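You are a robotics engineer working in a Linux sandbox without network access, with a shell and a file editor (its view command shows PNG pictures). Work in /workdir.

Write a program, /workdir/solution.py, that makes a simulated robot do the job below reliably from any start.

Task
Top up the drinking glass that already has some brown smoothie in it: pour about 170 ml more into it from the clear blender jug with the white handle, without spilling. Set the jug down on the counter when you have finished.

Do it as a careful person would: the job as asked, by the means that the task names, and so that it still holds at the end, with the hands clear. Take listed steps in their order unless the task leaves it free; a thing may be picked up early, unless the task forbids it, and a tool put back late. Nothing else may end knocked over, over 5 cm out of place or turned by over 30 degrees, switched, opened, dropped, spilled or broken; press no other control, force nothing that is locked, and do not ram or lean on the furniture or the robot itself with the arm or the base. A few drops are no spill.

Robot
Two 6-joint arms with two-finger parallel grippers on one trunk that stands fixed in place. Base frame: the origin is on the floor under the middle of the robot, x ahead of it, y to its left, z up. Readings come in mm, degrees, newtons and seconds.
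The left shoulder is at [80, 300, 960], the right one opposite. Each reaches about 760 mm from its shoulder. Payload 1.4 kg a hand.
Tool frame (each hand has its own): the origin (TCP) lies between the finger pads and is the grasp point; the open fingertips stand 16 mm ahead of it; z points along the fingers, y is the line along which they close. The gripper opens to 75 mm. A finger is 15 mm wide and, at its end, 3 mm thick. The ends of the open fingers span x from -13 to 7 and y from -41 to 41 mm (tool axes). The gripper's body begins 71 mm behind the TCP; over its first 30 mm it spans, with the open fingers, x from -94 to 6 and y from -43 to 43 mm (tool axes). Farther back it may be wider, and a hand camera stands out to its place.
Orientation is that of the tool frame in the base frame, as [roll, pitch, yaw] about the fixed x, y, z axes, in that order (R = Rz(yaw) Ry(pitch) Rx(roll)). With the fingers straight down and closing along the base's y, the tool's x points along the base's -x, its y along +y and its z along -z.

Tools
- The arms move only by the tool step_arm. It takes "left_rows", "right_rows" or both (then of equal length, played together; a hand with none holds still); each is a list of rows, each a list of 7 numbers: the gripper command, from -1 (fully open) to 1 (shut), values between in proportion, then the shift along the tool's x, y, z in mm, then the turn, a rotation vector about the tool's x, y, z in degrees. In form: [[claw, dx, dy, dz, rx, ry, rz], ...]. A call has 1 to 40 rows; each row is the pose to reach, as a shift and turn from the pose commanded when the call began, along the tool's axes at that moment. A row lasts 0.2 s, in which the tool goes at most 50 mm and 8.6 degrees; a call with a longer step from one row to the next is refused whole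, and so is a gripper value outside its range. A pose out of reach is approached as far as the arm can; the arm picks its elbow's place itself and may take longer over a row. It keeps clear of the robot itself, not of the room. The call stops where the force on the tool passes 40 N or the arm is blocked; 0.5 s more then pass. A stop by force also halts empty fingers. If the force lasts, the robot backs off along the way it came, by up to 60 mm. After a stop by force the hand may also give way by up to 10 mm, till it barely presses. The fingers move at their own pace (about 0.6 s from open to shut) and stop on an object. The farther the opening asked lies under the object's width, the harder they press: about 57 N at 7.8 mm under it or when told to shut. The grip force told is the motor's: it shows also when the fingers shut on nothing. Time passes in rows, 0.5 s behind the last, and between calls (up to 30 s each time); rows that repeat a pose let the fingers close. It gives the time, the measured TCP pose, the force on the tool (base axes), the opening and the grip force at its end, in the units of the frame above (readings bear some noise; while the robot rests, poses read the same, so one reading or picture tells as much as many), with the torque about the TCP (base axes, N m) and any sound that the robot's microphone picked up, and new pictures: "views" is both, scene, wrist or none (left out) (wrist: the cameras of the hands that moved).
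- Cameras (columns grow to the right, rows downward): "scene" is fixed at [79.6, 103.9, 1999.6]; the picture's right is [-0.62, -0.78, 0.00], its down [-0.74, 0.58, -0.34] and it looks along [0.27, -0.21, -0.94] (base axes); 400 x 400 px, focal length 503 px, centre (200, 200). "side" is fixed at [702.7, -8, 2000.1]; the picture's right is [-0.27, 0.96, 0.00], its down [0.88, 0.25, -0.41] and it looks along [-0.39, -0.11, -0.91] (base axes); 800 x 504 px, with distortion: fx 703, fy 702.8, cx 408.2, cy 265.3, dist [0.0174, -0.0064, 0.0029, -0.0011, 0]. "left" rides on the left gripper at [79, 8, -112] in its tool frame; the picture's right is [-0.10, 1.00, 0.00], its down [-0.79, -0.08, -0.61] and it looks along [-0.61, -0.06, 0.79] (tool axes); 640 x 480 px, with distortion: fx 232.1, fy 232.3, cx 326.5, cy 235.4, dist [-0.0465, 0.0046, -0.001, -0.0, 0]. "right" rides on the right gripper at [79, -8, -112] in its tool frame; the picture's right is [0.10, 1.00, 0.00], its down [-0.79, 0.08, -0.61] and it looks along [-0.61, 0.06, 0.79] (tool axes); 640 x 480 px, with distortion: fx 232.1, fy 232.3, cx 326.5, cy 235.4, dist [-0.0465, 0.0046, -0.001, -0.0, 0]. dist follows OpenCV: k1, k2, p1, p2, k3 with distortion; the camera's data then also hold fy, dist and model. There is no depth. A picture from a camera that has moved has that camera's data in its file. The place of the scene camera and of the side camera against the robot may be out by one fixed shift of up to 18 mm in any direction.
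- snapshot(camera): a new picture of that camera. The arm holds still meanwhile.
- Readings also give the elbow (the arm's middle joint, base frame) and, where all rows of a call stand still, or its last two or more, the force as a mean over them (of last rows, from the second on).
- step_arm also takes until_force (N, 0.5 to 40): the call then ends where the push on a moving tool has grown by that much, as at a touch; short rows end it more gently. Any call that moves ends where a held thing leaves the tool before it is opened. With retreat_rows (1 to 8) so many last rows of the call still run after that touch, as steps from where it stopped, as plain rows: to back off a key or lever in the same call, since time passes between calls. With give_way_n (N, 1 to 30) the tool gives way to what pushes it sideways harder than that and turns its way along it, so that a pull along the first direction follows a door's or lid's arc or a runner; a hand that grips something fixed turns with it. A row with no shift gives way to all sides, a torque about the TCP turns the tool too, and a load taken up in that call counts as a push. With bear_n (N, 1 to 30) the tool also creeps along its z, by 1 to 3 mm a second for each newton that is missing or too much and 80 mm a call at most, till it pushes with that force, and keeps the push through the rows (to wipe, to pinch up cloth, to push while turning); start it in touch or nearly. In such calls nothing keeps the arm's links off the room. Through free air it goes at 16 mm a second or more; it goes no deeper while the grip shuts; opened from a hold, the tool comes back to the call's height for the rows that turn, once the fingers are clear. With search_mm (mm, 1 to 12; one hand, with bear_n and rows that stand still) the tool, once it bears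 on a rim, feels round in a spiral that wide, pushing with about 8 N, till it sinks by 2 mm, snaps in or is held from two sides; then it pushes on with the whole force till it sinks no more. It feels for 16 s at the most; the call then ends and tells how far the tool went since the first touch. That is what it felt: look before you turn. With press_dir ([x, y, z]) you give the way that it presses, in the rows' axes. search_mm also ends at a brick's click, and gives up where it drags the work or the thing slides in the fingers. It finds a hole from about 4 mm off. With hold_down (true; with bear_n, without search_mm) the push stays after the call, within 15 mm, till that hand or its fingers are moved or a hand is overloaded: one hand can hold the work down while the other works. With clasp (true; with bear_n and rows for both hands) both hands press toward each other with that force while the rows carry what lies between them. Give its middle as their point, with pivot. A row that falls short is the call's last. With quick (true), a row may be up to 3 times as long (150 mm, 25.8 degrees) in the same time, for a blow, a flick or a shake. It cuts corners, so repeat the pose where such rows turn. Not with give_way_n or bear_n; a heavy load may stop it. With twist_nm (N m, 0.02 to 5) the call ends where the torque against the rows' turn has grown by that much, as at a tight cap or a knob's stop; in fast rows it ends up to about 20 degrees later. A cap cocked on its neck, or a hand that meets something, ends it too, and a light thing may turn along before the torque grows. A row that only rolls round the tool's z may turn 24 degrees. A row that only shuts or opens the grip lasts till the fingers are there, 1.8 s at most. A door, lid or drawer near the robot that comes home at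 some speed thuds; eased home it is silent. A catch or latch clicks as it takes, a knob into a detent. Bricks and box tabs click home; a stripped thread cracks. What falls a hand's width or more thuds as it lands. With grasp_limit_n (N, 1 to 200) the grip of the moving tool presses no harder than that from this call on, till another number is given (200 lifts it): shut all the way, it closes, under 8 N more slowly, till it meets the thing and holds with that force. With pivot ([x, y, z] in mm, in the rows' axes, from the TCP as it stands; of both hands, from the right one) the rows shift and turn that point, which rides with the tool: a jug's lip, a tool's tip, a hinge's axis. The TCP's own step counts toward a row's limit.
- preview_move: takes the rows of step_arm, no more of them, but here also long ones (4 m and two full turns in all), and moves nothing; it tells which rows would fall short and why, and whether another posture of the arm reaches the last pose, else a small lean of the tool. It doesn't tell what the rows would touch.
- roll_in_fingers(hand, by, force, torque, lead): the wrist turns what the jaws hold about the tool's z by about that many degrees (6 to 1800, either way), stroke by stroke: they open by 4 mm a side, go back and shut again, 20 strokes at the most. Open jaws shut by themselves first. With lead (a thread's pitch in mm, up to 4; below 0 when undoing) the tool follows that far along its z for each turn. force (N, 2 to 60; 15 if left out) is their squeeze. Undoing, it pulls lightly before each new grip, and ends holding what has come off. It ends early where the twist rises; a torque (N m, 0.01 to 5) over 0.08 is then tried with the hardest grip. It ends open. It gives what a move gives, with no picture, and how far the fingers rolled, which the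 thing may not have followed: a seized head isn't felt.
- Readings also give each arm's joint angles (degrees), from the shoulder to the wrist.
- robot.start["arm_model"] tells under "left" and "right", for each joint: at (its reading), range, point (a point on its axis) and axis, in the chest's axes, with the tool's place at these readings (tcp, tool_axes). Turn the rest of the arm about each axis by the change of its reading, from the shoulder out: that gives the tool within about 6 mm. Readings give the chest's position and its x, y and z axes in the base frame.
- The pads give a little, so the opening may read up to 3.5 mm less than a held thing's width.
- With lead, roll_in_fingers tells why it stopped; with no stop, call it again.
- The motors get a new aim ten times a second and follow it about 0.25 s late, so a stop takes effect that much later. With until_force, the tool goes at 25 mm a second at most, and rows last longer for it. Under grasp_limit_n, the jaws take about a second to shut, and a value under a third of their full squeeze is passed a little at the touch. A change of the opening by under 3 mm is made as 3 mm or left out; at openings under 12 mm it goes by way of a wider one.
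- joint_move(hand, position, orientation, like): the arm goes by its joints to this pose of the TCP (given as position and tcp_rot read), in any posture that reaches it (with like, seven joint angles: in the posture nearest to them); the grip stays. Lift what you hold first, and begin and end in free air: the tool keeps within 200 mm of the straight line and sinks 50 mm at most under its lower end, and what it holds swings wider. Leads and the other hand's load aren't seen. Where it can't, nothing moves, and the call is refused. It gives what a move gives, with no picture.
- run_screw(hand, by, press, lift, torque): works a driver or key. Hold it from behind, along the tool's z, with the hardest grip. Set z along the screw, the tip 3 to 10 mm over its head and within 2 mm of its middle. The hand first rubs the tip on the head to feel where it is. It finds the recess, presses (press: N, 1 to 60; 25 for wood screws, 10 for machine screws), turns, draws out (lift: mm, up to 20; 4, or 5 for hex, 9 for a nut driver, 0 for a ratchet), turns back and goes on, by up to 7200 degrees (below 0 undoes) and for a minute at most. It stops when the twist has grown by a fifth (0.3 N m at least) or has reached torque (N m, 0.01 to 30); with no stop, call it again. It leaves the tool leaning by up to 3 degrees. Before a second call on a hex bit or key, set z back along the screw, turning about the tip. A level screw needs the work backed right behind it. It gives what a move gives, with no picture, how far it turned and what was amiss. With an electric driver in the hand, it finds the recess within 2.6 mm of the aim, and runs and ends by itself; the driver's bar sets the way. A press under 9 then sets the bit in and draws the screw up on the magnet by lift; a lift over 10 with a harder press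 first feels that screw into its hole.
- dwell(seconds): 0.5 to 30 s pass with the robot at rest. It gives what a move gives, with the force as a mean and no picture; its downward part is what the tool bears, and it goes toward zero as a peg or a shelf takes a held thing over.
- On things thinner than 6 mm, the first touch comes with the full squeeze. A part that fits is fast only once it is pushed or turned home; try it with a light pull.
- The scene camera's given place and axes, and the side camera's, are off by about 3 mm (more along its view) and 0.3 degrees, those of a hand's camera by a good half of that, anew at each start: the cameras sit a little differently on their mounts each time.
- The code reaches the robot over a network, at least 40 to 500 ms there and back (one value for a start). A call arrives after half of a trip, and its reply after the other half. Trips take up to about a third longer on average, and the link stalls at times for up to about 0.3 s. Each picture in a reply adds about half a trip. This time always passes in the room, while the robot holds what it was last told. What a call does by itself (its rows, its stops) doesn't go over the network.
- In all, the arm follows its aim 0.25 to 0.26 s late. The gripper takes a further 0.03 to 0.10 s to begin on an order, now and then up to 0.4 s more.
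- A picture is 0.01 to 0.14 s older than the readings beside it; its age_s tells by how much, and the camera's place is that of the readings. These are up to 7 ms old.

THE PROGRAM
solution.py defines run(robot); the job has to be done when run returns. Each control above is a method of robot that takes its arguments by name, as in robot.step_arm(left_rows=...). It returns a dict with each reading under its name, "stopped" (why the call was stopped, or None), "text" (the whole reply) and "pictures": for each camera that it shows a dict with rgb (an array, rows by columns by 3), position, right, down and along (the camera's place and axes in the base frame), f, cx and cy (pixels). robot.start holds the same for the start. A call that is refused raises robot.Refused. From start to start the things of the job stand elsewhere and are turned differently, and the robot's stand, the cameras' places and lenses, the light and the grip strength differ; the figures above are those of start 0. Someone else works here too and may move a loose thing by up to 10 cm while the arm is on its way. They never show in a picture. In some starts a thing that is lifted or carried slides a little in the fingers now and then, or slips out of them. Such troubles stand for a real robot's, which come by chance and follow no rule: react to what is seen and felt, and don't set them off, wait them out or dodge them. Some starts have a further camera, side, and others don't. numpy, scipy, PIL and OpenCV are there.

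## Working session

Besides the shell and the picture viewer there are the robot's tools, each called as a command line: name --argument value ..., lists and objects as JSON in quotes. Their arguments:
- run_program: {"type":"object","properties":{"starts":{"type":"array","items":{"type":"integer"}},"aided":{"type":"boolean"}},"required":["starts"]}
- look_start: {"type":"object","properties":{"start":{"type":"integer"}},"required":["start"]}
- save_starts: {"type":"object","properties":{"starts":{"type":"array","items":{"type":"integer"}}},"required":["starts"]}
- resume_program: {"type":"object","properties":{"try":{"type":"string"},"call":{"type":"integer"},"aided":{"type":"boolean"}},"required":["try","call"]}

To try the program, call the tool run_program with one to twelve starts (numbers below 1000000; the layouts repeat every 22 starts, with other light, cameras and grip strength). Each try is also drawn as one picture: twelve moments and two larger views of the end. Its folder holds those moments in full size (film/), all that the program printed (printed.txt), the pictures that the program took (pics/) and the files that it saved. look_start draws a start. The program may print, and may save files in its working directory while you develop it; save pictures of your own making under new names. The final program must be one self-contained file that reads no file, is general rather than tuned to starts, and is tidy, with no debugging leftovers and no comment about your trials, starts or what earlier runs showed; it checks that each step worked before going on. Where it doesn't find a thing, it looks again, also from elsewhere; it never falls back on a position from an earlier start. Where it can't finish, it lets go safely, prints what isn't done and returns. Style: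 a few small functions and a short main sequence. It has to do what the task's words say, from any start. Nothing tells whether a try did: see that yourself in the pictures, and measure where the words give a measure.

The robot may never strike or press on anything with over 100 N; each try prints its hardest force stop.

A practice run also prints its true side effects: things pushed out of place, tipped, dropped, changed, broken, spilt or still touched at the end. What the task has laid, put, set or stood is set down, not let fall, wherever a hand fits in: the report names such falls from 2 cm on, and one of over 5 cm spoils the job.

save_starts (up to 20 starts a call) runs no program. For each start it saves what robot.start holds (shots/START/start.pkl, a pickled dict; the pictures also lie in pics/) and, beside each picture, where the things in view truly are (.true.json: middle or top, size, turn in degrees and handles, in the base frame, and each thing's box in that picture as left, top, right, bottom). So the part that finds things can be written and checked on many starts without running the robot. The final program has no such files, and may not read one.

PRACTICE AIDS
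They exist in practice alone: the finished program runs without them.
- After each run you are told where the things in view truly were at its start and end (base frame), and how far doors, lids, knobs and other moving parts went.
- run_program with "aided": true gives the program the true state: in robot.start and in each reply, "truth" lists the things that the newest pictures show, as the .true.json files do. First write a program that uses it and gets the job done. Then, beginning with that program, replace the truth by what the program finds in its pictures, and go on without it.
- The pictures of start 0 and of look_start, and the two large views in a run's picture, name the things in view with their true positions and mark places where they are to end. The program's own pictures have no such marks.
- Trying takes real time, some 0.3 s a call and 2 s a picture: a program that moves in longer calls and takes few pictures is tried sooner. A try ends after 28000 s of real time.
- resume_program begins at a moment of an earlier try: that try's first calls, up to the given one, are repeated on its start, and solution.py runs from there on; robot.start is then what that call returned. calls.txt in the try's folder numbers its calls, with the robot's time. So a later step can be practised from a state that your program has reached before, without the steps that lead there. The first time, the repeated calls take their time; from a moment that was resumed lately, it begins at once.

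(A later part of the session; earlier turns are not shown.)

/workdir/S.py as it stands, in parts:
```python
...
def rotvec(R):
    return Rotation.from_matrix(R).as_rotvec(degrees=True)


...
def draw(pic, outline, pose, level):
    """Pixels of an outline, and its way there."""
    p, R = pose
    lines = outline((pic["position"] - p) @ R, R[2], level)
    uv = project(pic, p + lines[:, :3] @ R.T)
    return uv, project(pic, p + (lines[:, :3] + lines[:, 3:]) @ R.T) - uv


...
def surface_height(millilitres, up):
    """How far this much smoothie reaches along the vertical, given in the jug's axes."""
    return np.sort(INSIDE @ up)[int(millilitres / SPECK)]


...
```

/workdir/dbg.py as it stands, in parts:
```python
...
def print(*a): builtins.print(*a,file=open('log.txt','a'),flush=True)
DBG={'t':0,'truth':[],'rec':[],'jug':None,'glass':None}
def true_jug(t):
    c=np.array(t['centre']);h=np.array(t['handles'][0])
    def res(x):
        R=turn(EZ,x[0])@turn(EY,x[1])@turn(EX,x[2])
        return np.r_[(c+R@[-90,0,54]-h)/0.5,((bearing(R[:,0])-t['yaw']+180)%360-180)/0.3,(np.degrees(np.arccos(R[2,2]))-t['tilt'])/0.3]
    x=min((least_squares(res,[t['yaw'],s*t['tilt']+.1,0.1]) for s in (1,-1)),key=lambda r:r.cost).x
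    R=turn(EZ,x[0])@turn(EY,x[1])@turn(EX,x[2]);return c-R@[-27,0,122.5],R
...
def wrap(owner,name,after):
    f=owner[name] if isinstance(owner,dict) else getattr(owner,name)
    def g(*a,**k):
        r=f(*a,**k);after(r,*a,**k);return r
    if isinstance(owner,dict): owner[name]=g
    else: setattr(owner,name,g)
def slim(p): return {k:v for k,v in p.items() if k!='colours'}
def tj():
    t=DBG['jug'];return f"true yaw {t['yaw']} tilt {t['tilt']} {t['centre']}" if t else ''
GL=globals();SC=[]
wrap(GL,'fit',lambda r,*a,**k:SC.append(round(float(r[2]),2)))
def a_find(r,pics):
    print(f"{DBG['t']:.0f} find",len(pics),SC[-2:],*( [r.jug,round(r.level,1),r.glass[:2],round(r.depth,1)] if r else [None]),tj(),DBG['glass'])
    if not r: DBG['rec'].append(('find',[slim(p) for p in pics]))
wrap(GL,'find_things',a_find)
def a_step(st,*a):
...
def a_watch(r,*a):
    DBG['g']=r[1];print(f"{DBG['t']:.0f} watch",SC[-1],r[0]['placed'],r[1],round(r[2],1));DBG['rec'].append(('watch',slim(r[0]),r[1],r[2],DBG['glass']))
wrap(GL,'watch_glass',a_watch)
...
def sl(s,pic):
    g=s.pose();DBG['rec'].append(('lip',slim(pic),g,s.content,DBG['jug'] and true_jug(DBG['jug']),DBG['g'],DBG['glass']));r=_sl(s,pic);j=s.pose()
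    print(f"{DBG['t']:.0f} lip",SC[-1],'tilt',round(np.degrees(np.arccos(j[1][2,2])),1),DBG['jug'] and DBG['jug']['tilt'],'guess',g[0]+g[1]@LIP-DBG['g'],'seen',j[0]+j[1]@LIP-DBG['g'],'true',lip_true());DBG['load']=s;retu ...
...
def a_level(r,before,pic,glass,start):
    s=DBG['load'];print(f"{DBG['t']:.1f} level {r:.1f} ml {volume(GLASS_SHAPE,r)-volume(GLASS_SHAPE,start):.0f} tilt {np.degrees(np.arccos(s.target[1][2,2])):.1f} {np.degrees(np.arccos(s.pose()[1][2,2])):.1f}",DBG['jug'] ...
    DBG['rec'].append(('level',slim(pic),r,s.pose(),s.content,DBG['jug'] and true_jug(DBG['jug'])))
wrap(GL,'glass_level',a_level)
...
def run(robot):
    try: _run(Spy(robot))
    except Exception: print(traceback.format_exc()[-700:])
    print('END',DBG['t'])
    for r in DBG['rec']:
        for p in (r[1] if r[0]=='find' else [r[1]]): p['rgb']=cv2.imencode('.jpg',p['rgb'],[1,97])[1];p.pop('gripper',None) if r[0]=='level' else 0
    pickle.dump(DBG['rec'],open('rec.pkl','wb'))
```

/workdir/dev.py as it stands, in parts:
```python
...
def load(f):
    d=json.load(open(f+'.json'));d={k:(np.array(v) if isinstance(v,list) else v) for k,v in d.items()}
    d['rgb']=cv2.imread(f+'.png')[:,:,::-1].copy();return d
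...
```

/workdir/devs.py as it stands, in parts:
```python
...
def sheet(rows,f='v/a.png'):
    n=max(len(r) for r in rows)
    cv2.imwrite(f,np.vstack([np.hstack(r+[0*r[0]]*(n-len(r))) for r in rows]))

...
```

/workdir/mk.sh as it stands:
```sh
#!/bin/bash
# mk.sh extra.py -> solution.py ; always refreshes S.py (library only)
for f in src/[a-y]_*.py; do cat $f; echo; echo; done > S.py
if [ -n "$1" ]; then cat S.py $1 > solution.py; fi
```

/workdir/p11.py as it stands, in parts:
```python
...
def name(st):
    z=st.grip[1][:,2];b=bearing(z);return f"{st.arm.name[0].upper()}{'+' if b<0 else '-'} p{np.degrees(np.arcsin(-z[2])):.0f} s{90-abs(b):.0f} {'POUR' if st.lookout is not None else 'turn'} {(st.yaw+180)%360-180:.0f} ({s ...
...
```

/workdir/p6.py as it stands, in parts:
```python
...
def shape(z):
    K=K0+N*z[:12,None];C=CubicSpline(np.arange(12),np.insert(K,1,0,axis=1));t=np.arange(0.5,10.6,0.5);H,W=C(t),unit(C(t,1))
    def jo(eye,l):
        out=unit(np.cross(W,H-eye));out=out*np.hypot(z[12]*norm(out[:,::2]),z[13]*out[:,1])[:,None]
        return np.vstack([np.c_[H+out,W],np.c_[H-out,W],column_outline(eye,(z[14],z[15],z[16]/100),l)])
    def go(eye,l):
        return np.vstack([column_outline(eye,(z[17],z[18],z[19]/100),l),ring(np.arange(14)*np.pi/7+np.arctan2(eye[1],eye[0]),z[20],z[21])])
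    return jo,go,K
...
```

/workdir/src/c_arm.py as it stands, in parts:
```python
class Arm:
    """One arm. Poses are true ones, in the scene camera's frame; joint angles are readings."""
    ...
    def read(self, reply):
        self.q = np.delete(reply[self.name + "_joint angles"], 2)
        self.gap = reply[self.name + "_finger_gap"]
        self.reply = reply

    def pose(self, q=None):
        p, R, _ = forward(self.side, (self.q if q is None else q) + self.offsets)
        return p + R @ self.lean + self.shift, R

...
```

View /workdir/runs/026_start10/film.png

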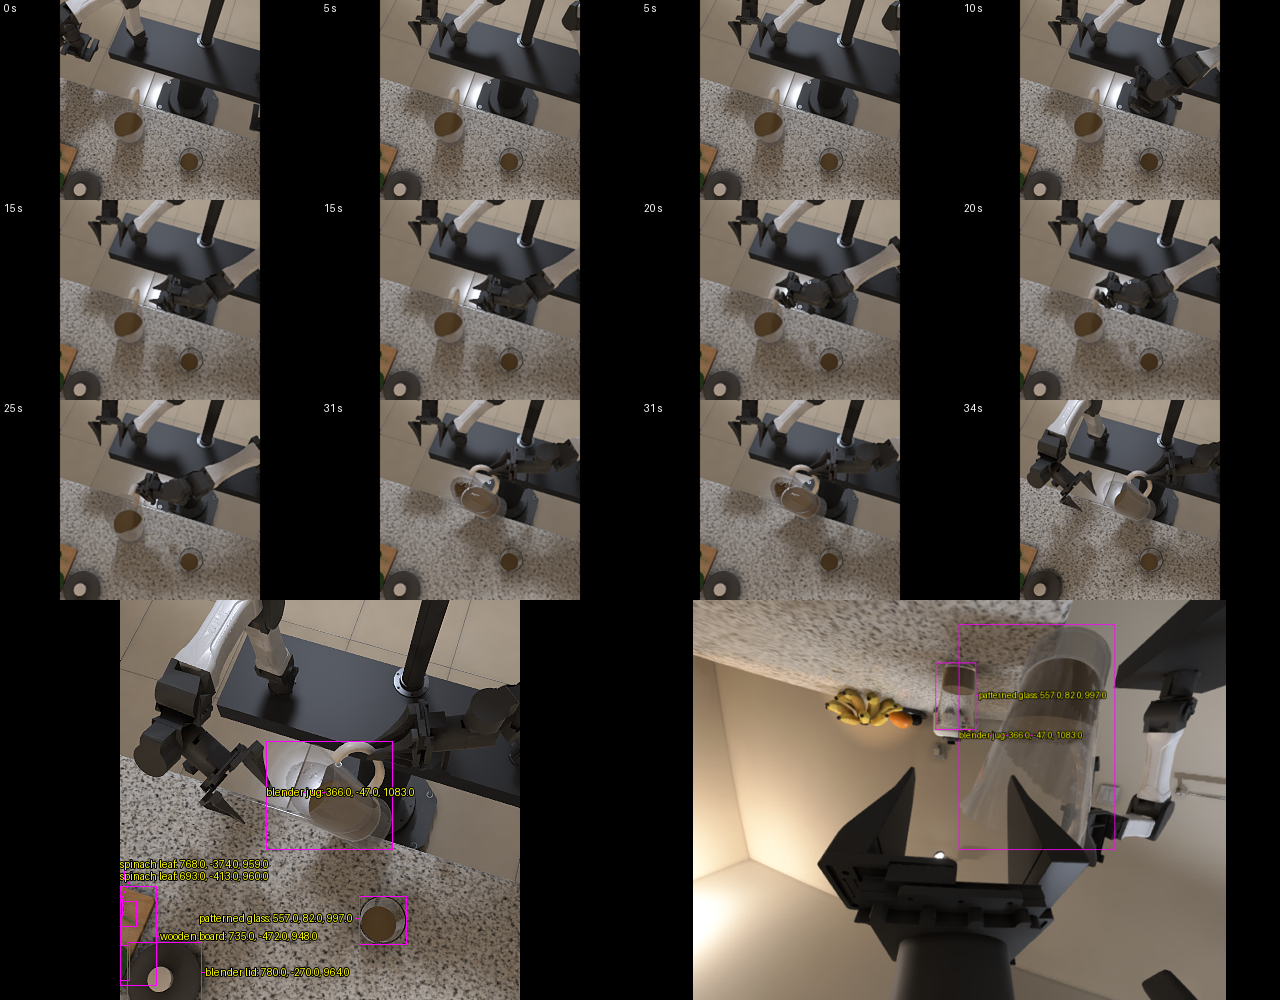

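```bash
cd /workdir && tail -8 runs/026_start10/calls.txt; ls runs/026_start0/pics | tail -4; cp $(ls runs/026_start0/pics/*left.png | tail -1) v/b.png
```

```text
30 26.9 s snapshot
31 28.0 s joint_move
32 28.9 s joint_move
33 29.8 s joint_move
34 30.7 s joint_move
35 31.5 s joint_move
36 32.3 s joint_move
37 33.9 s joint_move
033_right.json
033_right.png
038_left.json
038_left.png
```

View /workdir/v/b.png

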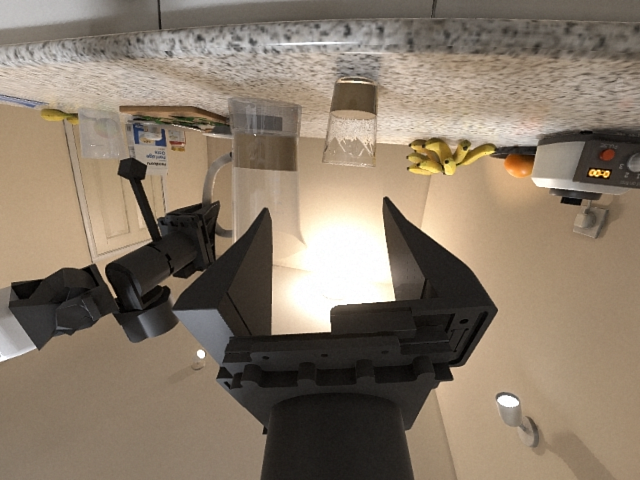

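```bash
cd /workdir && python3 - <<'E'
s=open('dbg.py').read()
s=s.replace("wrap(GL,'fit',lambda r,*a,**k:SC.append(round(float(r[2]),2)))","""FITS=[];PICS={}
def a_fit(r,pics,outline,pose,level,*a,**k):
    SC.append(round(float(r[2]),2))
    for p in pics: PICS.setdefault(id(p['rgb']),p)
    FITS.append(dict(t=DBG['t'],pics=[id(p['rgb']) for p in pics],outline=outline.__name__,start=(pose,level),args=a,result=r,jug=DBG['jug'],glass=DBG['glass']))
wrap(GL,'fit',a_fit)
_go=Arm.go
def go(s,*a,**k):
    try: _go(s,*a,**k)
    finally: builtins.print(f"{DBG['t']:.1f}",s.name[0],'goal',s.goal,'cmd-goal',s.command-s.goal,'q-goal',s.q-s.goal,'w',round(s.weight,1),'gap',s.gap,'F',s.reply[s.name+'_ft_force'],s.pose()[0],tj(),file=open('moves.txt','a'))
Arm.go=go""")
s=s.replace("    if not r: DBG['rec'].append(('find',[slim(p) for p in pics]))\n","")
s=s.replace(";DBG['rec'].append(('watch',slim(r[0]),r[1],r[2],DBG['glass']))","")
s=s.replace("DBG['rec'].append(('lip',slim(pic),g,s.content,DBG['jug'] and true_jug(DBG['jug']),DBG['g'],DBG['glass']));","")
s=s.replace("    DBG['rec'].append(('level',slim(pic),r,s.pose(),s.content,DBG['jug'] and true_jug(DBG['jug'])))","""    for p in (before,pic): PICS.setdefault(id(p['rgb']),p)
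    FITS.append(dict(t=DBG['t'],pics=[id(before['rgb']),id(pic['rgb'])],outline='level',start=(glass,start),result=r,pose=s.pose(),content=s.content,jug=DBG['jug'],glass=DBG['glass']))""")
a=s.index("    for r in DBG['rec']:")
s=s[:a]+"""    pickle.dump((FITS,{k:{n:cv2.imencode('.png',v)[1] if n in ('rgb','gripper') else v for n,v in slim(p).items()} for k,p in PICS.items()}),open('rec.pkl','wb'))
"""
s=s.replace("print(traceback.format_exc()[-700:])","print(*traceback.format_exc().splitlines()[-1:],[f.name for f in traceback.extract_tb(__import__('sys').exc_info()[2])],SC[-2:])")
open('dbg.py','w').write(s)
E
cat >> devs.py <<'E'
def loadrec(d):
    import glob
    d=d if '/' in d else sorted(glob.glob('runs/*_start'+d))[-1]
    F,P=pickle.load(open(d+'/rec.pkl','rb'))
    for p in P.values():
        for n in ('rgb','gripper'):
            if n in p: p[n]=cv2.imdecode(p[n],-1)
    for f in F: f['pics']=[P[k] for k in f['pics']]
    return F
def zoom(pic,marks,box=None,width=640):
    """marks: list of (uv,colour); upright crop"""
    uv=np.vstack([m[0] for m in marks]);lo,hi=(uv.min(0)-25,uv.max(0)+25) if box is None else box
    c=(lo+hi)/2;k=min(width/(hi-lo)[0],width*0.62/(hi-lo)[1]);k=-k if 'gripper' in pic else k;H=int(width*0.62)
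    M=np.array([[k,0,width/2-k*c[0]],[0,k,H/2-k*c[1]]])
    im=cv2.warpAffine(pic['rgb'][...,::-1],M,(width,H),flags=cv2.INTER_CUBIC)
    for u,col in marks:
        for q in u@M[:,:2].T+M[:,2]: cv2.circle(im,tuple(np.round(q*8).astype(int).clip(-99999,99999).tolist()),9,col,-1,cv2.LINE_AA,3)
    return im
E
cat > pf.py <<'E'
from devs import *
import sys,S
F=loadrec(sys.argv[1])
if len(sys.argv)==2:
    for i,f in enumerate(F): print(i,round(f['t']),f['outline'],len(f['pics']),np.round(f['result'][2],2) if f['outline']!='level' else f['result'],end=' | ')
else:
    ims=[]
    for a in sys.argv[2:]:
        f=F[int(a)]
        if f['outline']=='level':
            p=f['pics'][1];ims.append(zoom(p,[(draw(p,glass_outline,(f['start'][0],np.eye(3)),f['result'])[0],(0,0,255)),(draw(p,column_outline,f['pose'],surface_height(f['content'],f['pose'][1][2]))[0],(0,255,0))]));continue
        o=getattr(S,f['outline'])
        for p in f['pics']: ims.append(zoom(p,[(draw(p,o,*f['start'])[0],(255,100,0)),(draw(p,o,*f['result'][:2])[0],(0,0,255))]))
    sheet([ims[i:i+2] for i in range(0,len(ims),2)])
E
./mk.sh dbg.py
```

```text
(no output)
```

run_program --starts '[0,10]' --aided true

```text
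start 0: the program ran to its end; ended at 34 s after 34 calls; force stops 0; side effects: jug is still touched; picture: runs/027_start0/film.png
truly, at the start (base frame, mm): blender jug middle [451.0, -132.0, 1063.0], turned 111.0 degrees; patterned glass middle [437.0, 62.0, 997.0], turned 128.0 degrees; top left drawer middle [574.0, 445.0, 813.0], slid to 0.0 (shut 0.0, open 475.0); pulse button middle [603.0, 540.0, 986.0], slid to -0.0 (shut 0.0, open 4.0); blender speed dial middle [597.0, 600.0, 993.0], turned to 0.0 degrees (shut 0.0, open 135.0); spinach leaf middle [643.0, -413.0, 960.0], turned -101.0 degrees; spinach leaf middle [656.0, -536.0, 958.0], turned -124.0 degrees
truly, at the end (base frame, mm): blender jug middle [440.0, -103.0, 1093.0], turned 86.0 degrees; patterned glass middle [437.0, 62.0, 997.0], turned 128.0 degrees; blender lid middle [730.0, -270.0, 964.0], turned -90.0 degrees; spinach leaf middle [643.0, -413.0, 960.0], turned -101.0 degrees; spinach leaf middle [718.0, -374.0, 959.0], turned 21.0 degrees; spinach leaf middle [717.0, -441.0, 959.0], turned 38.0 degrees; wooden board middle [685.0, -472.0, 948.0], turned -90.0 degrees
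truly, parts that move: top left drawer slides from 0 (shut) to 475 (open) mm: 0 at the start, 0 to 0 on the way, 0 at the end; pulse button slides from 0 (shut) to 4 (open) mm: -0 at the start, -0 to -0 on the way, -0 at the end; blender speed dial turns from 0 (shut) to 135 (open) degrees: 0 at the start, 0 to 0 on the way, 0 at the end

start 10: the program ran to its end; ended at 85 s after 122 calls; force stops 0; side effects: none; picture: runs/027_start10/film.png
truly, at the start (base frame, mm): blender jug middle [489.0, -174.0, 1063.0], turned 2.0 degrees; patterned glass middle [557.0, 82.0, 997.0], turned -6.0 degrees; top left drawer middle [624.0, 445.0, 813.0], slid to 0.0 (shut 0.0, open 475.0); pulse button middle [653.0, 540.0, 986.0], slid to -0.0 (shut 0.0, open 4.0)
truly, at the end (base frame, mm): blender jug middle [491.0, -188.0, 1063.0], turned 0.0 degrees; patterned glass middle [557.0, 82.0, 997.0], turned -6.0 degrees; blender lid middle [780.0, -270.0, 964.0], turned -90.0 degrees
truly, parts that move: top left drawer slides from 0 (shut) to 475 (open) mm: 0 at the start, 0 to 0 on the way, 0 at the end; pulse button slides from 0 (shut) to 4 (open) mm: -0 at the start, -0 to -0 on the way, -0 at the end
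```

```bash
cd /workdir && tail -n 3 runs/027_start*/log.txt | cut -c1-250; tail -n 15 runs/027_start10/moves.txt | cut -c1-230; python3 pf.py 0 -1
```

```text
==> runs/027_start0/log.txt <==
29 check 0.39 gap 16.3 [ 2.3  0.2 -3.8] [ 3.3 -1.5  1.6] true yaw 107.0 tilt 3 [459.0, -130.0, 1086.0]
<run_path>.Retry: the glass is no longer where it was ['run', 'run', 'g', 'watch_glass'] [0.39, 0.04]
END 33.3

==> runs/027_start10/log.txt <==
74 check 0.32 gap 17.0 [ 1.3  2.8 -0.5] [ 2.3 -3.3  2.4] true yaw 2.0 tilt 2 [491.0, -177.0, 1090.0]
<run_path>.Retry: the left arm did not get there: it found no way there; nothing moved ['run', 'run', 'survey', 'travel', 'go', 'go'] [0.32, 0.32]
END 84.7
71.0 l goal [ 46.4   0.  101.5   2.6  56.9  -7.2] cmd-goal [  0.2  -2.8  -3.5 -13.3   0.2  -5.4] q-goal [ 0.1 -0.5  0.5  0.1  0.6 -0.1] w 8.4 gap 17.0 F [-6.9, 7.1, -13.8] [ 321.3  -87.6 1148. ] true yaw 12.0 tilt 2 [401.0, -81.0,
71.8 l goal [46.1  8.8 92.2  3.7 53.4 -8.1] cmd-goal [  0.2  -2.8  -3.8 -13.4  -0.3  -5.3] q-goal [ 0.4 -0.3  0.5 -0.8 -0.   0.2] w 8.4 gap 17.0 F [-9.4, 7.9, -14.7] [ 338.9 -119.4 1148.5] true yaw 8.0 tilt 2 [418.0, -122.0, 1091.
72.8 l goal [44.8 19.  79.4  7.  48.9 -9.3] cmd-goal [ -0.   -2.9  -4.  -12.9  -0.5  -5.4] q-goal [ 0.3 -0.4  0.5 -1.6  0.3 -0.2] w 8.4 gap 17.0 F [-7.2, 6.5, -14.0] [ 370.2 -145.1 1151.8] true yaw 5.0 tilt 3 [451.0, -154.0, 1094.
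73.8 l goal [ 42.6  31.6  61.1  14.   43.5 -11. ] cmd-goal [ -0.2  -3.   -4.2 -12.   -0.9  -5.3] q-goal [-0.1 -0.1 -0.1 -0.6 -0.  -0.1] w 8.4 gap 17.0 F [-11.2, 8.3, -14.7] [ 410.  -163.2 1149.1] true yaw 2.0 tilt 2 [491.0, -177.0
74.7 l goal [41.4 32.3 61.  11.8 39.6 -8.5] cmd-goal [ -0.1  -2.9  -4.1 -11.5  -1.   -5.2] q-goal [ 0.2  0.1 -0.4  1.5  0.1 -0.6] w 8.4 gap 17.0 F [-6.9, 6.0, -13.1] [ 407.5 -160.2 1145.7] true yaw -1.0 tilt 2 [485.0, -179.0, 1082
75.5 l goal [41.4 31.6 65.4  8.1 39.6 -8.5] cmd-goal [ -0.2  -3.   -3.9 -12.3  -1.1  -4.8] q-goal [ 0.1  0.7 -1.7  0.9  0.  -0.2] w 8.4 gap 17.0 F [3.0, -2.9, -3.6] [ 410.8 -162.3 1136.8] true yaw 0.0 tilt 2 [490.0, -181.0, 1075.0
76.3 l goal [41.4 31.4 66.6  7.1 39.6 -8.5] cmd-goal [ -0.3  -3.3  -3.1 -12.7  -1.1  -4.7] q-goal [-0.   0.8 -0.8  0.1 -0.2 -0.2] w 8.4 gap 17.0 F [6.4, -5.4, -3.8] [ 411.5 -162.1 1127.9] true yaw 0.0 tilt 2 [489.0, -181.0, 1065.0
77.1 l goal [41.4 31.3 68.   5.9 39.6 -8.5] cmd-goal [ -0.3  -3.7  -2.7 -12.8  -1.   -4.6] q-goal [-0.   0.7 -1.1 -0.3 -0.2 -0.2] w 8.4 gap 17.0 F [7.5, -6.8, -3.6] [ 412.1 -162.5 1126.5] true yaw 0.0 tilt 2 [490.0, -181.0, 1065.0
77.9 l goal [41.4 31.1 69.3  4.7 39.6 -8.5] cmd-goal [ -0.3  -3.7  -2.7 -12.8  -1.   -4.6] q-goal [-0.   0.6 -1.2 -0.8 -0.4 -0.2] w 8.4 gap 17.0 F [6.8, -6.9, -3.0] [ 411.8 -162.8 1125.7] true yaw 0.0 tilt 3 [491.0, -182.0, 1065.0
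78.7 l goal [41.4 31.1 69.3  4.7 39.6 -8.5] cmd-goal [-0.2 -2.5 -1.8 -8.5 -0.7 -3.1] q-goal [ 0.1  0.6 -1.1 -0.6 -0.5 -0.3] w 5.6 gap 17.0 F [-0.4, 0.9, -5.2] [ 410.5 -163.1 1124.4] true yaw 0.0 tilt 3 [490.0, -182.0, 1065.0]
79.5 l goal [41.4 31.1 69.3  4.7 39.6 -8.5] cmd-goal [-0.1 -1.2 -0.9 -4.2 -0.3 -1.5] q-goal [ 0.2  0.5 -0.6 -0.9 -0.5 -0.2] w 2.8 gap 17.0 F [7.9, -7.7, 2.3] [ 409.3 -163.5 1122.6] true yaw 0.0 tilt 3 [490.0, -182.0, 1065.0]
80.3 l goal [41.4 31.1 69.3  4.7 39.6 -8.5] cmd-goal [0. 0. 0. 0. 0. 0.] q-goal [ 0.3  0.6 -0.6 -0.5 -0.6 -0.1] w 0.0 gap 17.0 F [4.0, -4.2, 2.3] [ 407.9 -163.9 1120.5] true yaw 0.0 tilt 2 [489.0, -182.0, 1064.0]
83.8 l goal [37.7 25.6 76.   4.5 36.  -9.8] cmd-goal [0. 0. 0. 0. 0. 0.] q-goal [ 0.1  0.9 -0.3 -0.3  0.1  0.3] w 0.0 gap 47.0 F [7.1, -5.6, 2.8] [ 413.6 -125.4 1120.4] true yaw 0.0 tilt 0 [491.0, -188.0, 1063.0]
84.7 l goal [ 33.7  21.   81.    5.6  32.1 -11.6] cmd-goal [0. 0. 0. 0. 0. 0.] q-goal [ 0.2  0.7 -0.5 -0.5  0.3  0.3] w 0.0 gap 47.0 F [4.0, -3.2, 1.6] [ 415.4  -89.  1128.7] true yaw 0.0 tilt 0 [491.0, -188.0, 1063.0]
84.7 l goal [ 33.9  21.7  80.5   5.1  32.4 -11.3] cmd-goal [-85.4 -65.8  32.5  66.    5.4 -32. ] q-goal [0. 0. 0. 0. 0. 0.] w 0.0 gap 47.0 F [4.0, -3.2, 1.6] [ 415.4  -89.  1128.7] true yaw 0.0 tilt 0 [491.0, -188.0, 1063.0]
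```

View /workdir/v/a.png

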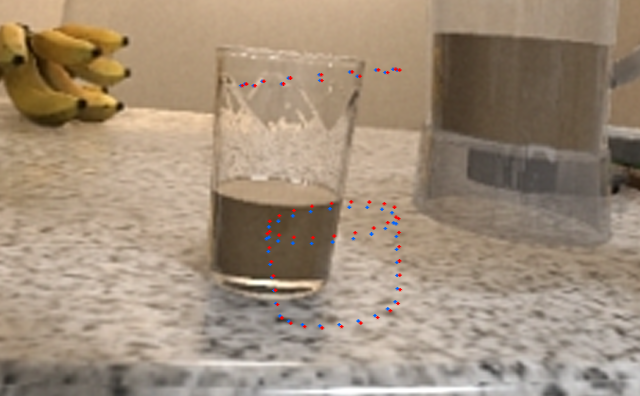

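```bash
cd /workdir && cut -c1-200 runs/027_start10/log.txt; ls runs/026_start10/film runs/026_start10/pics | tr '\n' ' '; sed -n 14,30p runs/027_start10/moves.txt | cut -c1-260
```

```text
4 find 3 [0.42, 0.51] [ 516.8 -161.8    3.2] 105.3 [561.2  89.1] 41.7 true yaw 2.0 tilt 0 [489.0, -174.0, 1063.0] [557.  82. 940.]
PLAN L+ p10 s0 POUR 20 (2.78)
8 find 3 [0.45, 0.51] [ 517.1 -162.7    2.6] 105.2 [561.3  89.1] 41.8 true yaw 2.0 tilt 0 [489.0, -174.0, 1063.0] [557.  82. 940.]
20 reach [0.48, 0.47] [ 523.4 -159.6  943.1] 0 true yaw 2.0 tilt 0 [489.0, -174.0, 1063.0]
22 check 0.29 gap 17.0 [ 0.2 -0.2 -2.7] [ 0.6 -1.8  0.2] true yaw 2.0 tilt 1 [486.0, -174.0, 1063.0]
27 check 0.29 gap 17.4 [ 0.5 -0.3 -2.9] [ 0.7 -1.4  0.1] true yaw 1.0 tilt 0 [485.0, -179.0, 1083.0]
34 watch 0.5 True [561.7  89.  940.8] 41.3
35 lip 0.57 tilt 0.9 1 guess [-69.1 -22.3 276.5] seen [-75.7 -27.8 274.5] true [-74.2 -26.  276.9]
37 lip 0.5 tilt 19.0 20 guess [-48.7 -16.  257.6] seen [-47.3 -17.5 257.7] true [-46.4 -12.3 255.4]
39 lip 0.42 tilt 41.3 41 guess [-21.9  -5.5 209.3] seen [-19.9  -2.3 203.9] true [-19.9   1.1 203. ]
40 lip 0.31 tilt 61.0 60 guess [ -6.5  -3.9 151.3] seen [ -4.7  -0.9 148.1] true [ -4.8  -0.5 146.3]
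41 lip 0.32 tilt 59.9 59 guess [ -3.2  -1.8 150.1] seen [ -0.9  -2.1 149.9] true [ -2.1   2.1 147.9]
42.4 level 41.1 ml -1 tilt 61.9 61.4 60 [ -6.9   2.6 147.7]
43.5 level 41.1 ml -1 tilt 63.3 62.9 62 [ -7.4   1.9 144.7]
44.4 level 41.1 ml -1 tilt 64.7 65.1 64 [-10.1  -1.4 141.7]
45.3 level 41.1 ml -1 tilt 66.1 66.4 65 [ -9.7  -2.4 142.9]
46.2 level 41.1 ml -1 tilt 67.5 67.5 66 [ -7.6  -0.6 146. ]
47.1 level 42.6 ml 4 tilt 68.9 69.2 68 [ -9.4  -0.3 143.8]
48.0 level 45.1 ml 13 tilt 69.9 69.8 68 [ -7.3  -0.2 145.1]
48.9 level 48.6 ml 25 tilt 70.6 71.0 69 [ -9.3  -0.6 143. ]
49.9 level 53.6 ml 43 tilt 71.1 71.0 69 [ -6.3   0.4 147. ]
50.8 level 57.6 ml 58 tilt 71.2 71.0 69 [ -6.3   0.4 147. ]
51.7 level 60.8 ml 71 tilt 71.4 71.2 70 [ -6.5   0.  146.8]
52.5 level 63.1 ml 79 tilt 71.9 71.8 70 [ -7.4  -1.7 145.4]
53.5 level 65.8 ml 90 tilt 72.5 72.5 71 [ -6.9  -2.8 145.2]
54.4 level 69.6 ml 105 tilt 73.2 73.2 72 [ -7.6  -0.7 144.1]
55.3 level 73.6 ml 121 tilt 73.2 73.2 72 [ -7.6  -0.8 144. ]
56.2 level 76.6 ml 133 tilt 72.8 72.7 71 [ -4.8  -0.1 147.7]
57.1 level 78.8 ml 142 tilt 72.5 72.1 71 [ -3.8  -0.1 145.5]
58.0 level 79.8 ml 147 tilt 72.3 72.7 71 [ -3.5  -1.2 140.3]
58.9 level 80.8 ml 151 tilt 72.5 72.7 71 [ -3.5  -1.2 140.3]
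59.8 level 82.1 ml 156 tilt 72.8 73.3 72 [ -6.9   0.5 136.6]
60.7 level 83.3 ml 161 tilt 72.9 73.3 72 [ -6.9   0.7 137.7]
66.8 level 82.8 ml 159 tilt 0.0 0.6 2 [-78.  -27.2 277.5]
74 check 0.32 gap 17.0 [ 1.3  2.8 -0.5] [ 2.3 -3.3  2.4] true yaw 2.0 tilt 2 [491.0, -177.0, 1090.0]
<run_path>.Retry: the left arm did not get there: it found no way there; nothing moved ['run', 'run', 'survey', 'travel', 'go', 'go'] [0.32, 0.32]
END 84.7
runs/026_start10/film: 00_0s.png 01_5s.png 02_5s.png 03_10s.png 04_15s.png 05_15s.png 06_20s.png 07_20s.png 08_25s.png 09_31s.png 10_31s.png 11_34s.png  runs/026_start10/pics: 000_left.json 000_left.png 000_right.json 000_right.png 000_scene.json 000_scene.png 000_side.json 000_side.png 003_left.json 003_left.png 004_right.json 004_right.png 005_scene.json 005_scene.png 007_left.json 007_left.png 008_right.json 008_right.png 009_scene.json 009_scene.png 015_left.json 015_left.png 018_left.json 018_left.png 025_left.json 025_left.png 033_left.json 033_left.png 23.5 l goal [ 43.1  30.3  67.3  11.   43.8 -12.1] cmd-goal [ 0.2 -2.1 -2.9 -8.3 -0.2 -3.9] q-goal [-0.  -0.   0.2 -0.5  0.2  0.2] w 6.1 gap 17.0 F [-6.2, 6.3, -10.2] [ 403.7 -163.7 1121.2] true yaw 2.0 tilt 1 [487.0, -175.0, 1063.0]
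24.3 l goal [ 43.1  30.4  66.7  11.5  43.8 -12.1] cmd-goal [  0.2  -3.4  -3.9 -12.3  -0.4  -5.7] q-goal [-0.  -0.1  0.2 -0.3  0.2  0.3] w 8.9 gap 17.4 F [-10.4, 10.1, -14.2] [ 403.2 -163.3 1123.5] true yaw 2.0 tilt 1 [485.0, -174.0, 1063.0]
25.1 l goal [ 43.1  31.   62.7  14.9  43.8 -12.1] cmd-goal [  0.2  -3.9  -4.3 -14.1  -0.4  -6.4] q-goal [-0.  -0.4  0.2 -0.8  0.2 -0.2] w 10.1 gap 17.4 F [-8.9, 7.7, -15.5] [ 403.4 -163.1 1141.2] true yaw 2.0 tilt 2 [487.0, -175.0, 1082.0]
25.9 l goal [ 42.5  32.   60.3  14.5  43.  -10.6] cmd-goal [  0.2  -4.   -4.3 -14.2  -0.5  -6.4] q-goal [ 0.3 -0.3  0.4  0.4  0.6 -0.7] w 10.1 gap 17.4 F [-5.3, 5.4, -12.6] [ 406.8 -164.  1144.5] true yaw 1.0 tilt 1 [486.0, -178.0, 1084.0]
26.7 l goal [ 42.5  32.   60.3  14.5  43.  -10.6] cmd-goal [  0.   -3.8  -4.5 -14.4  -0.8  -6. ] q-goal [ 0.2 -0.2  0.2  0.4  0.1 -0.2] w 10.1 gap 17.4 F [-7.6, 5.9, -14.5] [ 406.1 -163.7 1145.3] true yaw 1.0 tilt 0 [485.0, -179.0, 1083.0]
27.8 l goal [44.7 19.1 79.4  6.9 48.5 -9.1] cmd-goal [ -0.1  -3.4  -4.6 -14.8  -0.5  -6. ] q-goal [-0.5  2.4 -1.8  1.3 -0.5 -0.2] w 10.1 gap 17.4 F [12.9, -10.5, -3.4] [ 379.1 -146.1 1134.4] true yaw 5.0 tilt 1 [459.0, -152.0, 1071.0]
28.7 l goal [45.9  8.8 92.4  3.5 53.  -7.8] cmd-goal [  0.2  -4.3  -3.7 -15.5   0.   -5.9] q-goal [-0.   0.5 -1.   0.2 -0.2  0.1] w 10.1 gap 17.4 F [8.3, -7.4, -4.3] [ 343.3 -119.5 1149.7] true yaw 8.0 tilt 1 [424.0, -121.0, 1088.0]
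29.6 l goal [ 46.1   0.  101.8   2.3  56.4  -6.9] cmd-goal [  0.2  -4.2  -3.3 -15.6   0.3  -5.9] q-goal [-0.   0.4 -0.6  0.6  0.1 -0.2] w 10.1 gap 17.4 F [6.8, -4.4, -5.7] [ 323.2  -90.  1147.5] true yaw 12.0 tilt 1 [403.0, -84.0, 1087.0]
30.5 l goal [ 45.1  -7.4 108.7   2.5  58.6  -6.4] cmd-goal [  0.2  -4.2  -2.9 -15.9   0.3  -5.9] q-goal [ 0.4  0.1  0.  -0.6 -0.1  0.3] w 10.1 gap 17.4 F [3.9, -4.4, -5.6] [ 308.3  -62.5 1149.9] true yaw 14.0 tilt 1 [386.0, -54.0, 1091.0]
31.3 l goal [ 42.8 -13.1 113.2   3.6  59.6  -6.2] cmd-goal [  0.   -4.   -2.9 -15.5   0.4  -6. ] q-goal [ 0.  -0.1  0.2 -1.  -0.1  0.1] w 10.1 gap 17.4 F [5.3, -7.0, -4.1] [ 308.8  -31.8 1151.7] true yaw 18.0 tilt 2 [386.0, -17.0, 1094.0]
32.1 l goal [ 39.4 -17.  115.9   4.9  59.5  -6.2] cmd-goal [  0.   -3.8  -3.  -15.    0.5  -6.1] q-goal [-0.2 -0.1 -0.1 -0.4 -0.1  0. ] w 10.1 gap 17.4 F [1.5, -4.0, -9.5] [ 315.    -4.1 1152.2] true yaw 22.0 tilt 2 [391.0, 16.0, 1095.0]
33.6 r goal [  3.7  15.9  74.5  60.   24.5 -58.4] cmd-goal [0. 0. 0. 0. 0. 0.] q-goal [-0.1 -0.4  0.3  0.1  0.4  0. ] w 0.0 gap 75.1 F [0.3, -0.5, 0.3] [ 450.6 -119.  1103.1] true yaw 22.0 tilt 2 [391.0, 16.0, 1094.0]
34.8 l goal [ 39.8 -17.  115.3   5.4  60.1  -6.5] cmd-goal [  0.1  -3.8  -3.  -14.8   0.5  -6.2] q-goal [-0.2 -0.1  0.5 -0.1  0.4  0.3] w 10.1 gap 17.4 F [2.1, -0.4, -12.2] [ 315.7   -3.  1147.8] true yaw 22.0 tilt 1 [391.0, 19.0, 1092.0]
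35.9 l goal [ 34.6 -13.4 106.   11.8  52.8   3.5] cmd-goal [  0.2  -3.7  -3.1 -13.8  -0.3  -4.9] q-goal [ 0.3 -1.4  1.5 -0.3 -0.  -0.2] w 10.1 gap 17.4 F [-5.9, 3.7, -16.0] [ 317.4    5.  1180.2] true yaw 21.0 tilt 10 [382.0, 20.0, 1107.0]
36.7 l goal [31.  -9.7 99.5 14.6 47.7 12.8] cmd-goal [  0.   -3.   -3.7 -12.6  -0.7  -3.5] q-goal [ 0.2 -0.7  0.8 -0.   0.2  0. ] w 10.1 gap 17.4 F [-7.7, 5.0, -19.6] [ 330.4    7.3 1200.8] true yaw 22.0 tilt 20 [384.0, 18.0, 1114.0]
37.7 l goal [26.  -6.4 96.2 12.2 40.7 24.9] cmd-goal [ -0.1  -2.6  -3.9 -11.2  -1.2  -1.9] q-goal [ 0.2 -0.2  0.2  1.3  0.2 -0.3] w 10.1 gap 17.0 F [-3.1, -0.4, -10.6] [ 345.6   16.5 1215.8] true yaw 22.0 tilt 32 [383.0, 20.0, 1116.0]
38.6 l goal [22.1 -1.8 93.1  9.9 35.7 35.1] cmd-goal [ -0.2  -2.5  -3.8 -10.3  -1.6  -0.3] q-goal [ 0.  -0.3  0.3  0.3  0.5  0.1] w 10.1 gap 17.0 F [-2.7, 1.5, -11.2] [ 369.3   24.5 1223.8] true yaw 22.0 tilt 41 [392.0, 22.0, 1117.0]
```

```bash
cd /workdir && python3 - <<'E'
import cv2,numpy as np
d='runs/026_start10/'
a=[cv2.imread(d+'film/'+n) for n in ('08_25s.png','09_31s.png','11_34s.png')];print([x.shape for x in a])
b=[cv2.imread(d+'pics/033_left.png')[::-1,::-1][120:],cv2.imread('runs/027_start10/pics/033_left.png')[::-1,::-1][120:]]
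top=np.hstack([cv2.resize(x[60:360,150:580] if x.shape[1]>600 else x,(426,300)) for x in a]);top=cv2.resize(top,(1280,300))
cv2.imwrite('v/a.png',np.vstack([top,np.hstack(b)]))
E
cat runs/026_start10/printed.txt | head; sed -n 24,38p runs/026_start10/calls.txt | tr '\n' ';'
```

```text
[(400, 640, 3), (400, 640, 3), (400, 640, 3)]
24 22.8 s joint_move;25 23.6 s joint_move;26 24.4 s joint_move;27 25.3 s joint_move;28 26.1 s joint_move;29 26.9 s joint_move;30 26.9 s snapshot;31 28.0 s joint_move;32 28.9 s joint_move;33 29.8 s joint_move;34 30.7 s joint_move;35 31.5 s joint_move;36 32.3 s joint_move;37 33.9 s joint_move;
```

View /workdir/v/a.png

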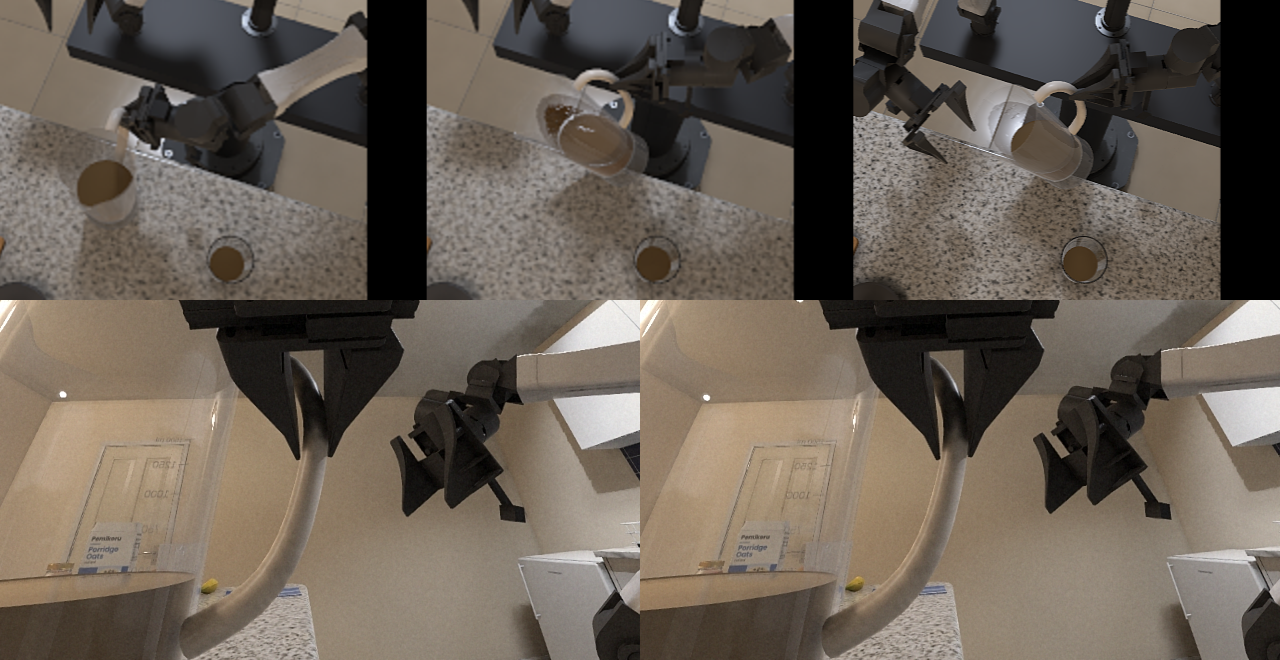

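```bash
cd /workdir && cat > solution.py <<'E'
def run(robot):
    r=robot.start
    print({k:r.get(k) for k in ('t','left_position','left_finger_gap','left_grasp_force','left_ft_force','left_joint angles')})
    print([(t['centre'],t['yaw'],t['tilt'],t['foot_top_z']) for t in r.get('truth',[]) if 'jug' in t['name']])
E
```

```text
(no output)
```

resume_program --try "026_start10" --call 32 --aided true

```text
start 10: the program ran to its end; ended at 29 s after 0 calls; force stops 0; side effects: jug tipped; jug is still touched; picture: runs/028_start10/film.png
truly, at the start (base frame, mm): blender jug middle [489.0, -174.0, 1063.0], turned 2.0 degrees; patterned glass middle [557.0, 82.0, 997.0], turned -6.0 degrees; top left drawer middle [624.0, 445.0, 813.0], slid to 0.0 (shut 0.0, open 475.0); pulse button middle [653.0, 540.0, 986.0], slid to -0.0 (shut 0.0, open 4.0)
truly, at the end (base frame, mm): blender jug middle [404.0, -143.0, 1081.0], turned -26.0 degrees; patterned glass middle [557.0, 82.0, 997.0], turned -6.0 degrees
truly, parts that move: top left drawer slides from 0 (shut) to 475 (open) mm: 0 at the start, 0 to 0 on the way, 0 at the end; pulse button slides from 0 (shut) to 4 (open) mm: -0 at the start, -0 to -0 on the way, -0 at the end
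{'t': 28.9, 'left_position': [345.6, -131.2, 1163.1], 'left_finger_gap': 20.7, 'left_grasp_force': 43.2, 'left_ft_force': [3.4, -1.7, -3.7], 'left_joint angles': [46.8, 7.0, 0.0, 92.4, 0.0, 56.2, -9.0]}
[([403.0, -137.0, 1082.0], -17.0, 33, [915.0, 1249.0])]
```

resume_program --try "026_start10" --call 31 --aided true

```text
start 10: the program ran to its end; ended at 28 s after 0 calls; force stops 0; side effects: jug is still touched; picture: runs/029_start10/film.png
truly, at the start (base frame, mm): blender jug middle [489.0, -174.0, 1063.0], turned 2.0 degrees; patterned glass middle [557.0, 82.0, 997.0], turned -6.0 degrees; top left drawer middle [624.0, 445.0, 813.0], slid to 0.0 (shut 0.0, open 475.0); pulse button middle [653.0, 540.0, 986.0], slid to -0.0 (shut 0.0, open 4.0)
truly, at the end (base frame, mm): blender jug middle [459.0, -148.0, 1069.0], turned 7.0 degrees; patterned glass middle [557.0, 82.0, 997.0], turned -6.0 degrees; spinach leaf middle [693.0, -413.0, 960.0], turned -101.0 degrees
truly, parts that move: top left drawer slides from 0 (shut) to 475 (open) mm: 0 at the start, 0 to 0 on the way, 0 at the end; pulse button slides from 0 (shut) to 4 (open) mm: -0 at the start, -0 to -0 on the way, -0 at the end
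{'t': 28.0, 'left_position': [378.3, -158.9, 1121.6], 'left_finger_gap': 17.0, 'left_grasp_force': 54.3, 'left_ft_force': [9.3, -6.9, -5.8], 'left_joint angles': [45.0, 20.3, 0.0, 79.8, 6.6, 50.8, -9.0]}
[([459.0, -148.0, 1069.0], 7.0, 1, [944.0, 1194.0])]
```

resume_program --try "026_start10" --call 29 --aided true

```text
start 10: the program ran to its end; ended at 27 s after 0 calls; force stops 0; side effects: jug is still touched; picture: runs/030_start10/film.png
truly, at the start (base frame, mm): blender jug middle [489.0, -174.0, 1063.0], turned 2.0 degrees; patterned glass middle [557.0, 82.0, 997.0], turned -6.0 degrees; top left drawer middle [624.0, 445.0, 813.0], slid to 0.0 (shut 0.0, open 475.0); pulse button middle [653.0, 540.0, 986.0], slid to -0.0 (shut 0.0, open 4.0)
truly, at the end (base frame, mm): blender jug middle [486.0, -180.0, 1086.0], turned 0.0 degrees; patterned glass middle [557.0, 82.0, 997.0], turned -6.0 degrees; spinach leaf middle [693.0, -413.0, 960.0], turned -101.0 degrees; blender lid middle [780.0, -270.0, 964.0], turned -90.0 degrees
truly, parts that move: top left drawer slides from 0 (shut) to 475 (open) mm: 0 at the start, 0 to 0 on the way, 0 at the end; pulse button slides from 0 (shut) to 4 (open) mm: -0 at the start, -0 to -0 on the way, -0 at the end
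{'t': 26.9, 'left_position': [407.0, -177.4, 1138.9], 'left_finger_gap': 17.0, 'left_grasp_force': 54.3, 'left_ft_force': [3.6, -2.3, -7.3], 'left_joint angles': [42.3, 32.9, 0.0, 58.1, 16.5, 41.3, -11.4]}
[([486.0, -180.0, 1086.0], 0.0, 1, [962.0, 1210.0])]
```

```bash
cd /workdir && cat > p12.py <<'E'
from devs import *
F=loadrec('runs/027_start0');p=F[-1]['pics'][0];print(p['placed'],p['position'],p['tool'][0],np.degrees(np.arcsin(p['right'][2])))
import json,glob
raw=json.load(open(sorted(glob.glob('runs/027_start0/pics/*left.json'))[-1]));print(raw['position'],np.degrees(np.arcsin(raw['right'][2])))
A=np.array([p[k] for k in('right','down','along')]).T;B=np.array([raw[k] for k in('right','down','along')]).T
print('err',p['position']-raw['position'],rotvec(A@B.T))
for f in F:
  for p in f['pics']:
    if 'placed' in p and f['outline']=='glass_outline': print(f['t'],p['placed'],p['position'])
E
python3 p12.py; cut -c1-150 runs/027_start0/moves.txt | grep ' l '
```

```text
False [  76.9  129.9 1066.4] [ 205.8   97.2 1101.2] 5.406999760992779
[62.6, 111.7, 1073.6] -0.5901569642571508
err [14.3 18.2 -7.2] [ 6.1 -0.4  1.3]
3.4 True [ 107.2  371.7 1096.2]
3.4 True [ 103.2 -368.2 1102.3]
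8.7 True [ 107.8  371.3 1096.2]
8.7 True [ 251.9 -294.2 1152.4]
33.3 False [  76.9  129.9 1066.4]
2.0 l goal [-51.5 -44.1 113.   71.1  37.8 -43.3] cmd-goal [0. 0. 0. 0. 0. 0.] q-goal [-1.1  1.1 -1.1  2.1 -1.4 -1.9] w 0.0 gap 74.9 F [-2.3, 4.1, 3.3]
33.3 l goal [ 90.8 -27.  113.4  61.8 157.2  62.6] cmd-goal [0. 0. 0. 0. 0. 0.] q-goal [ 0.8  0.7 -0.8  1.3 -0.5  1.1] w 0.0 gap 74.9 F [-3.7, -2.6, 3.
```

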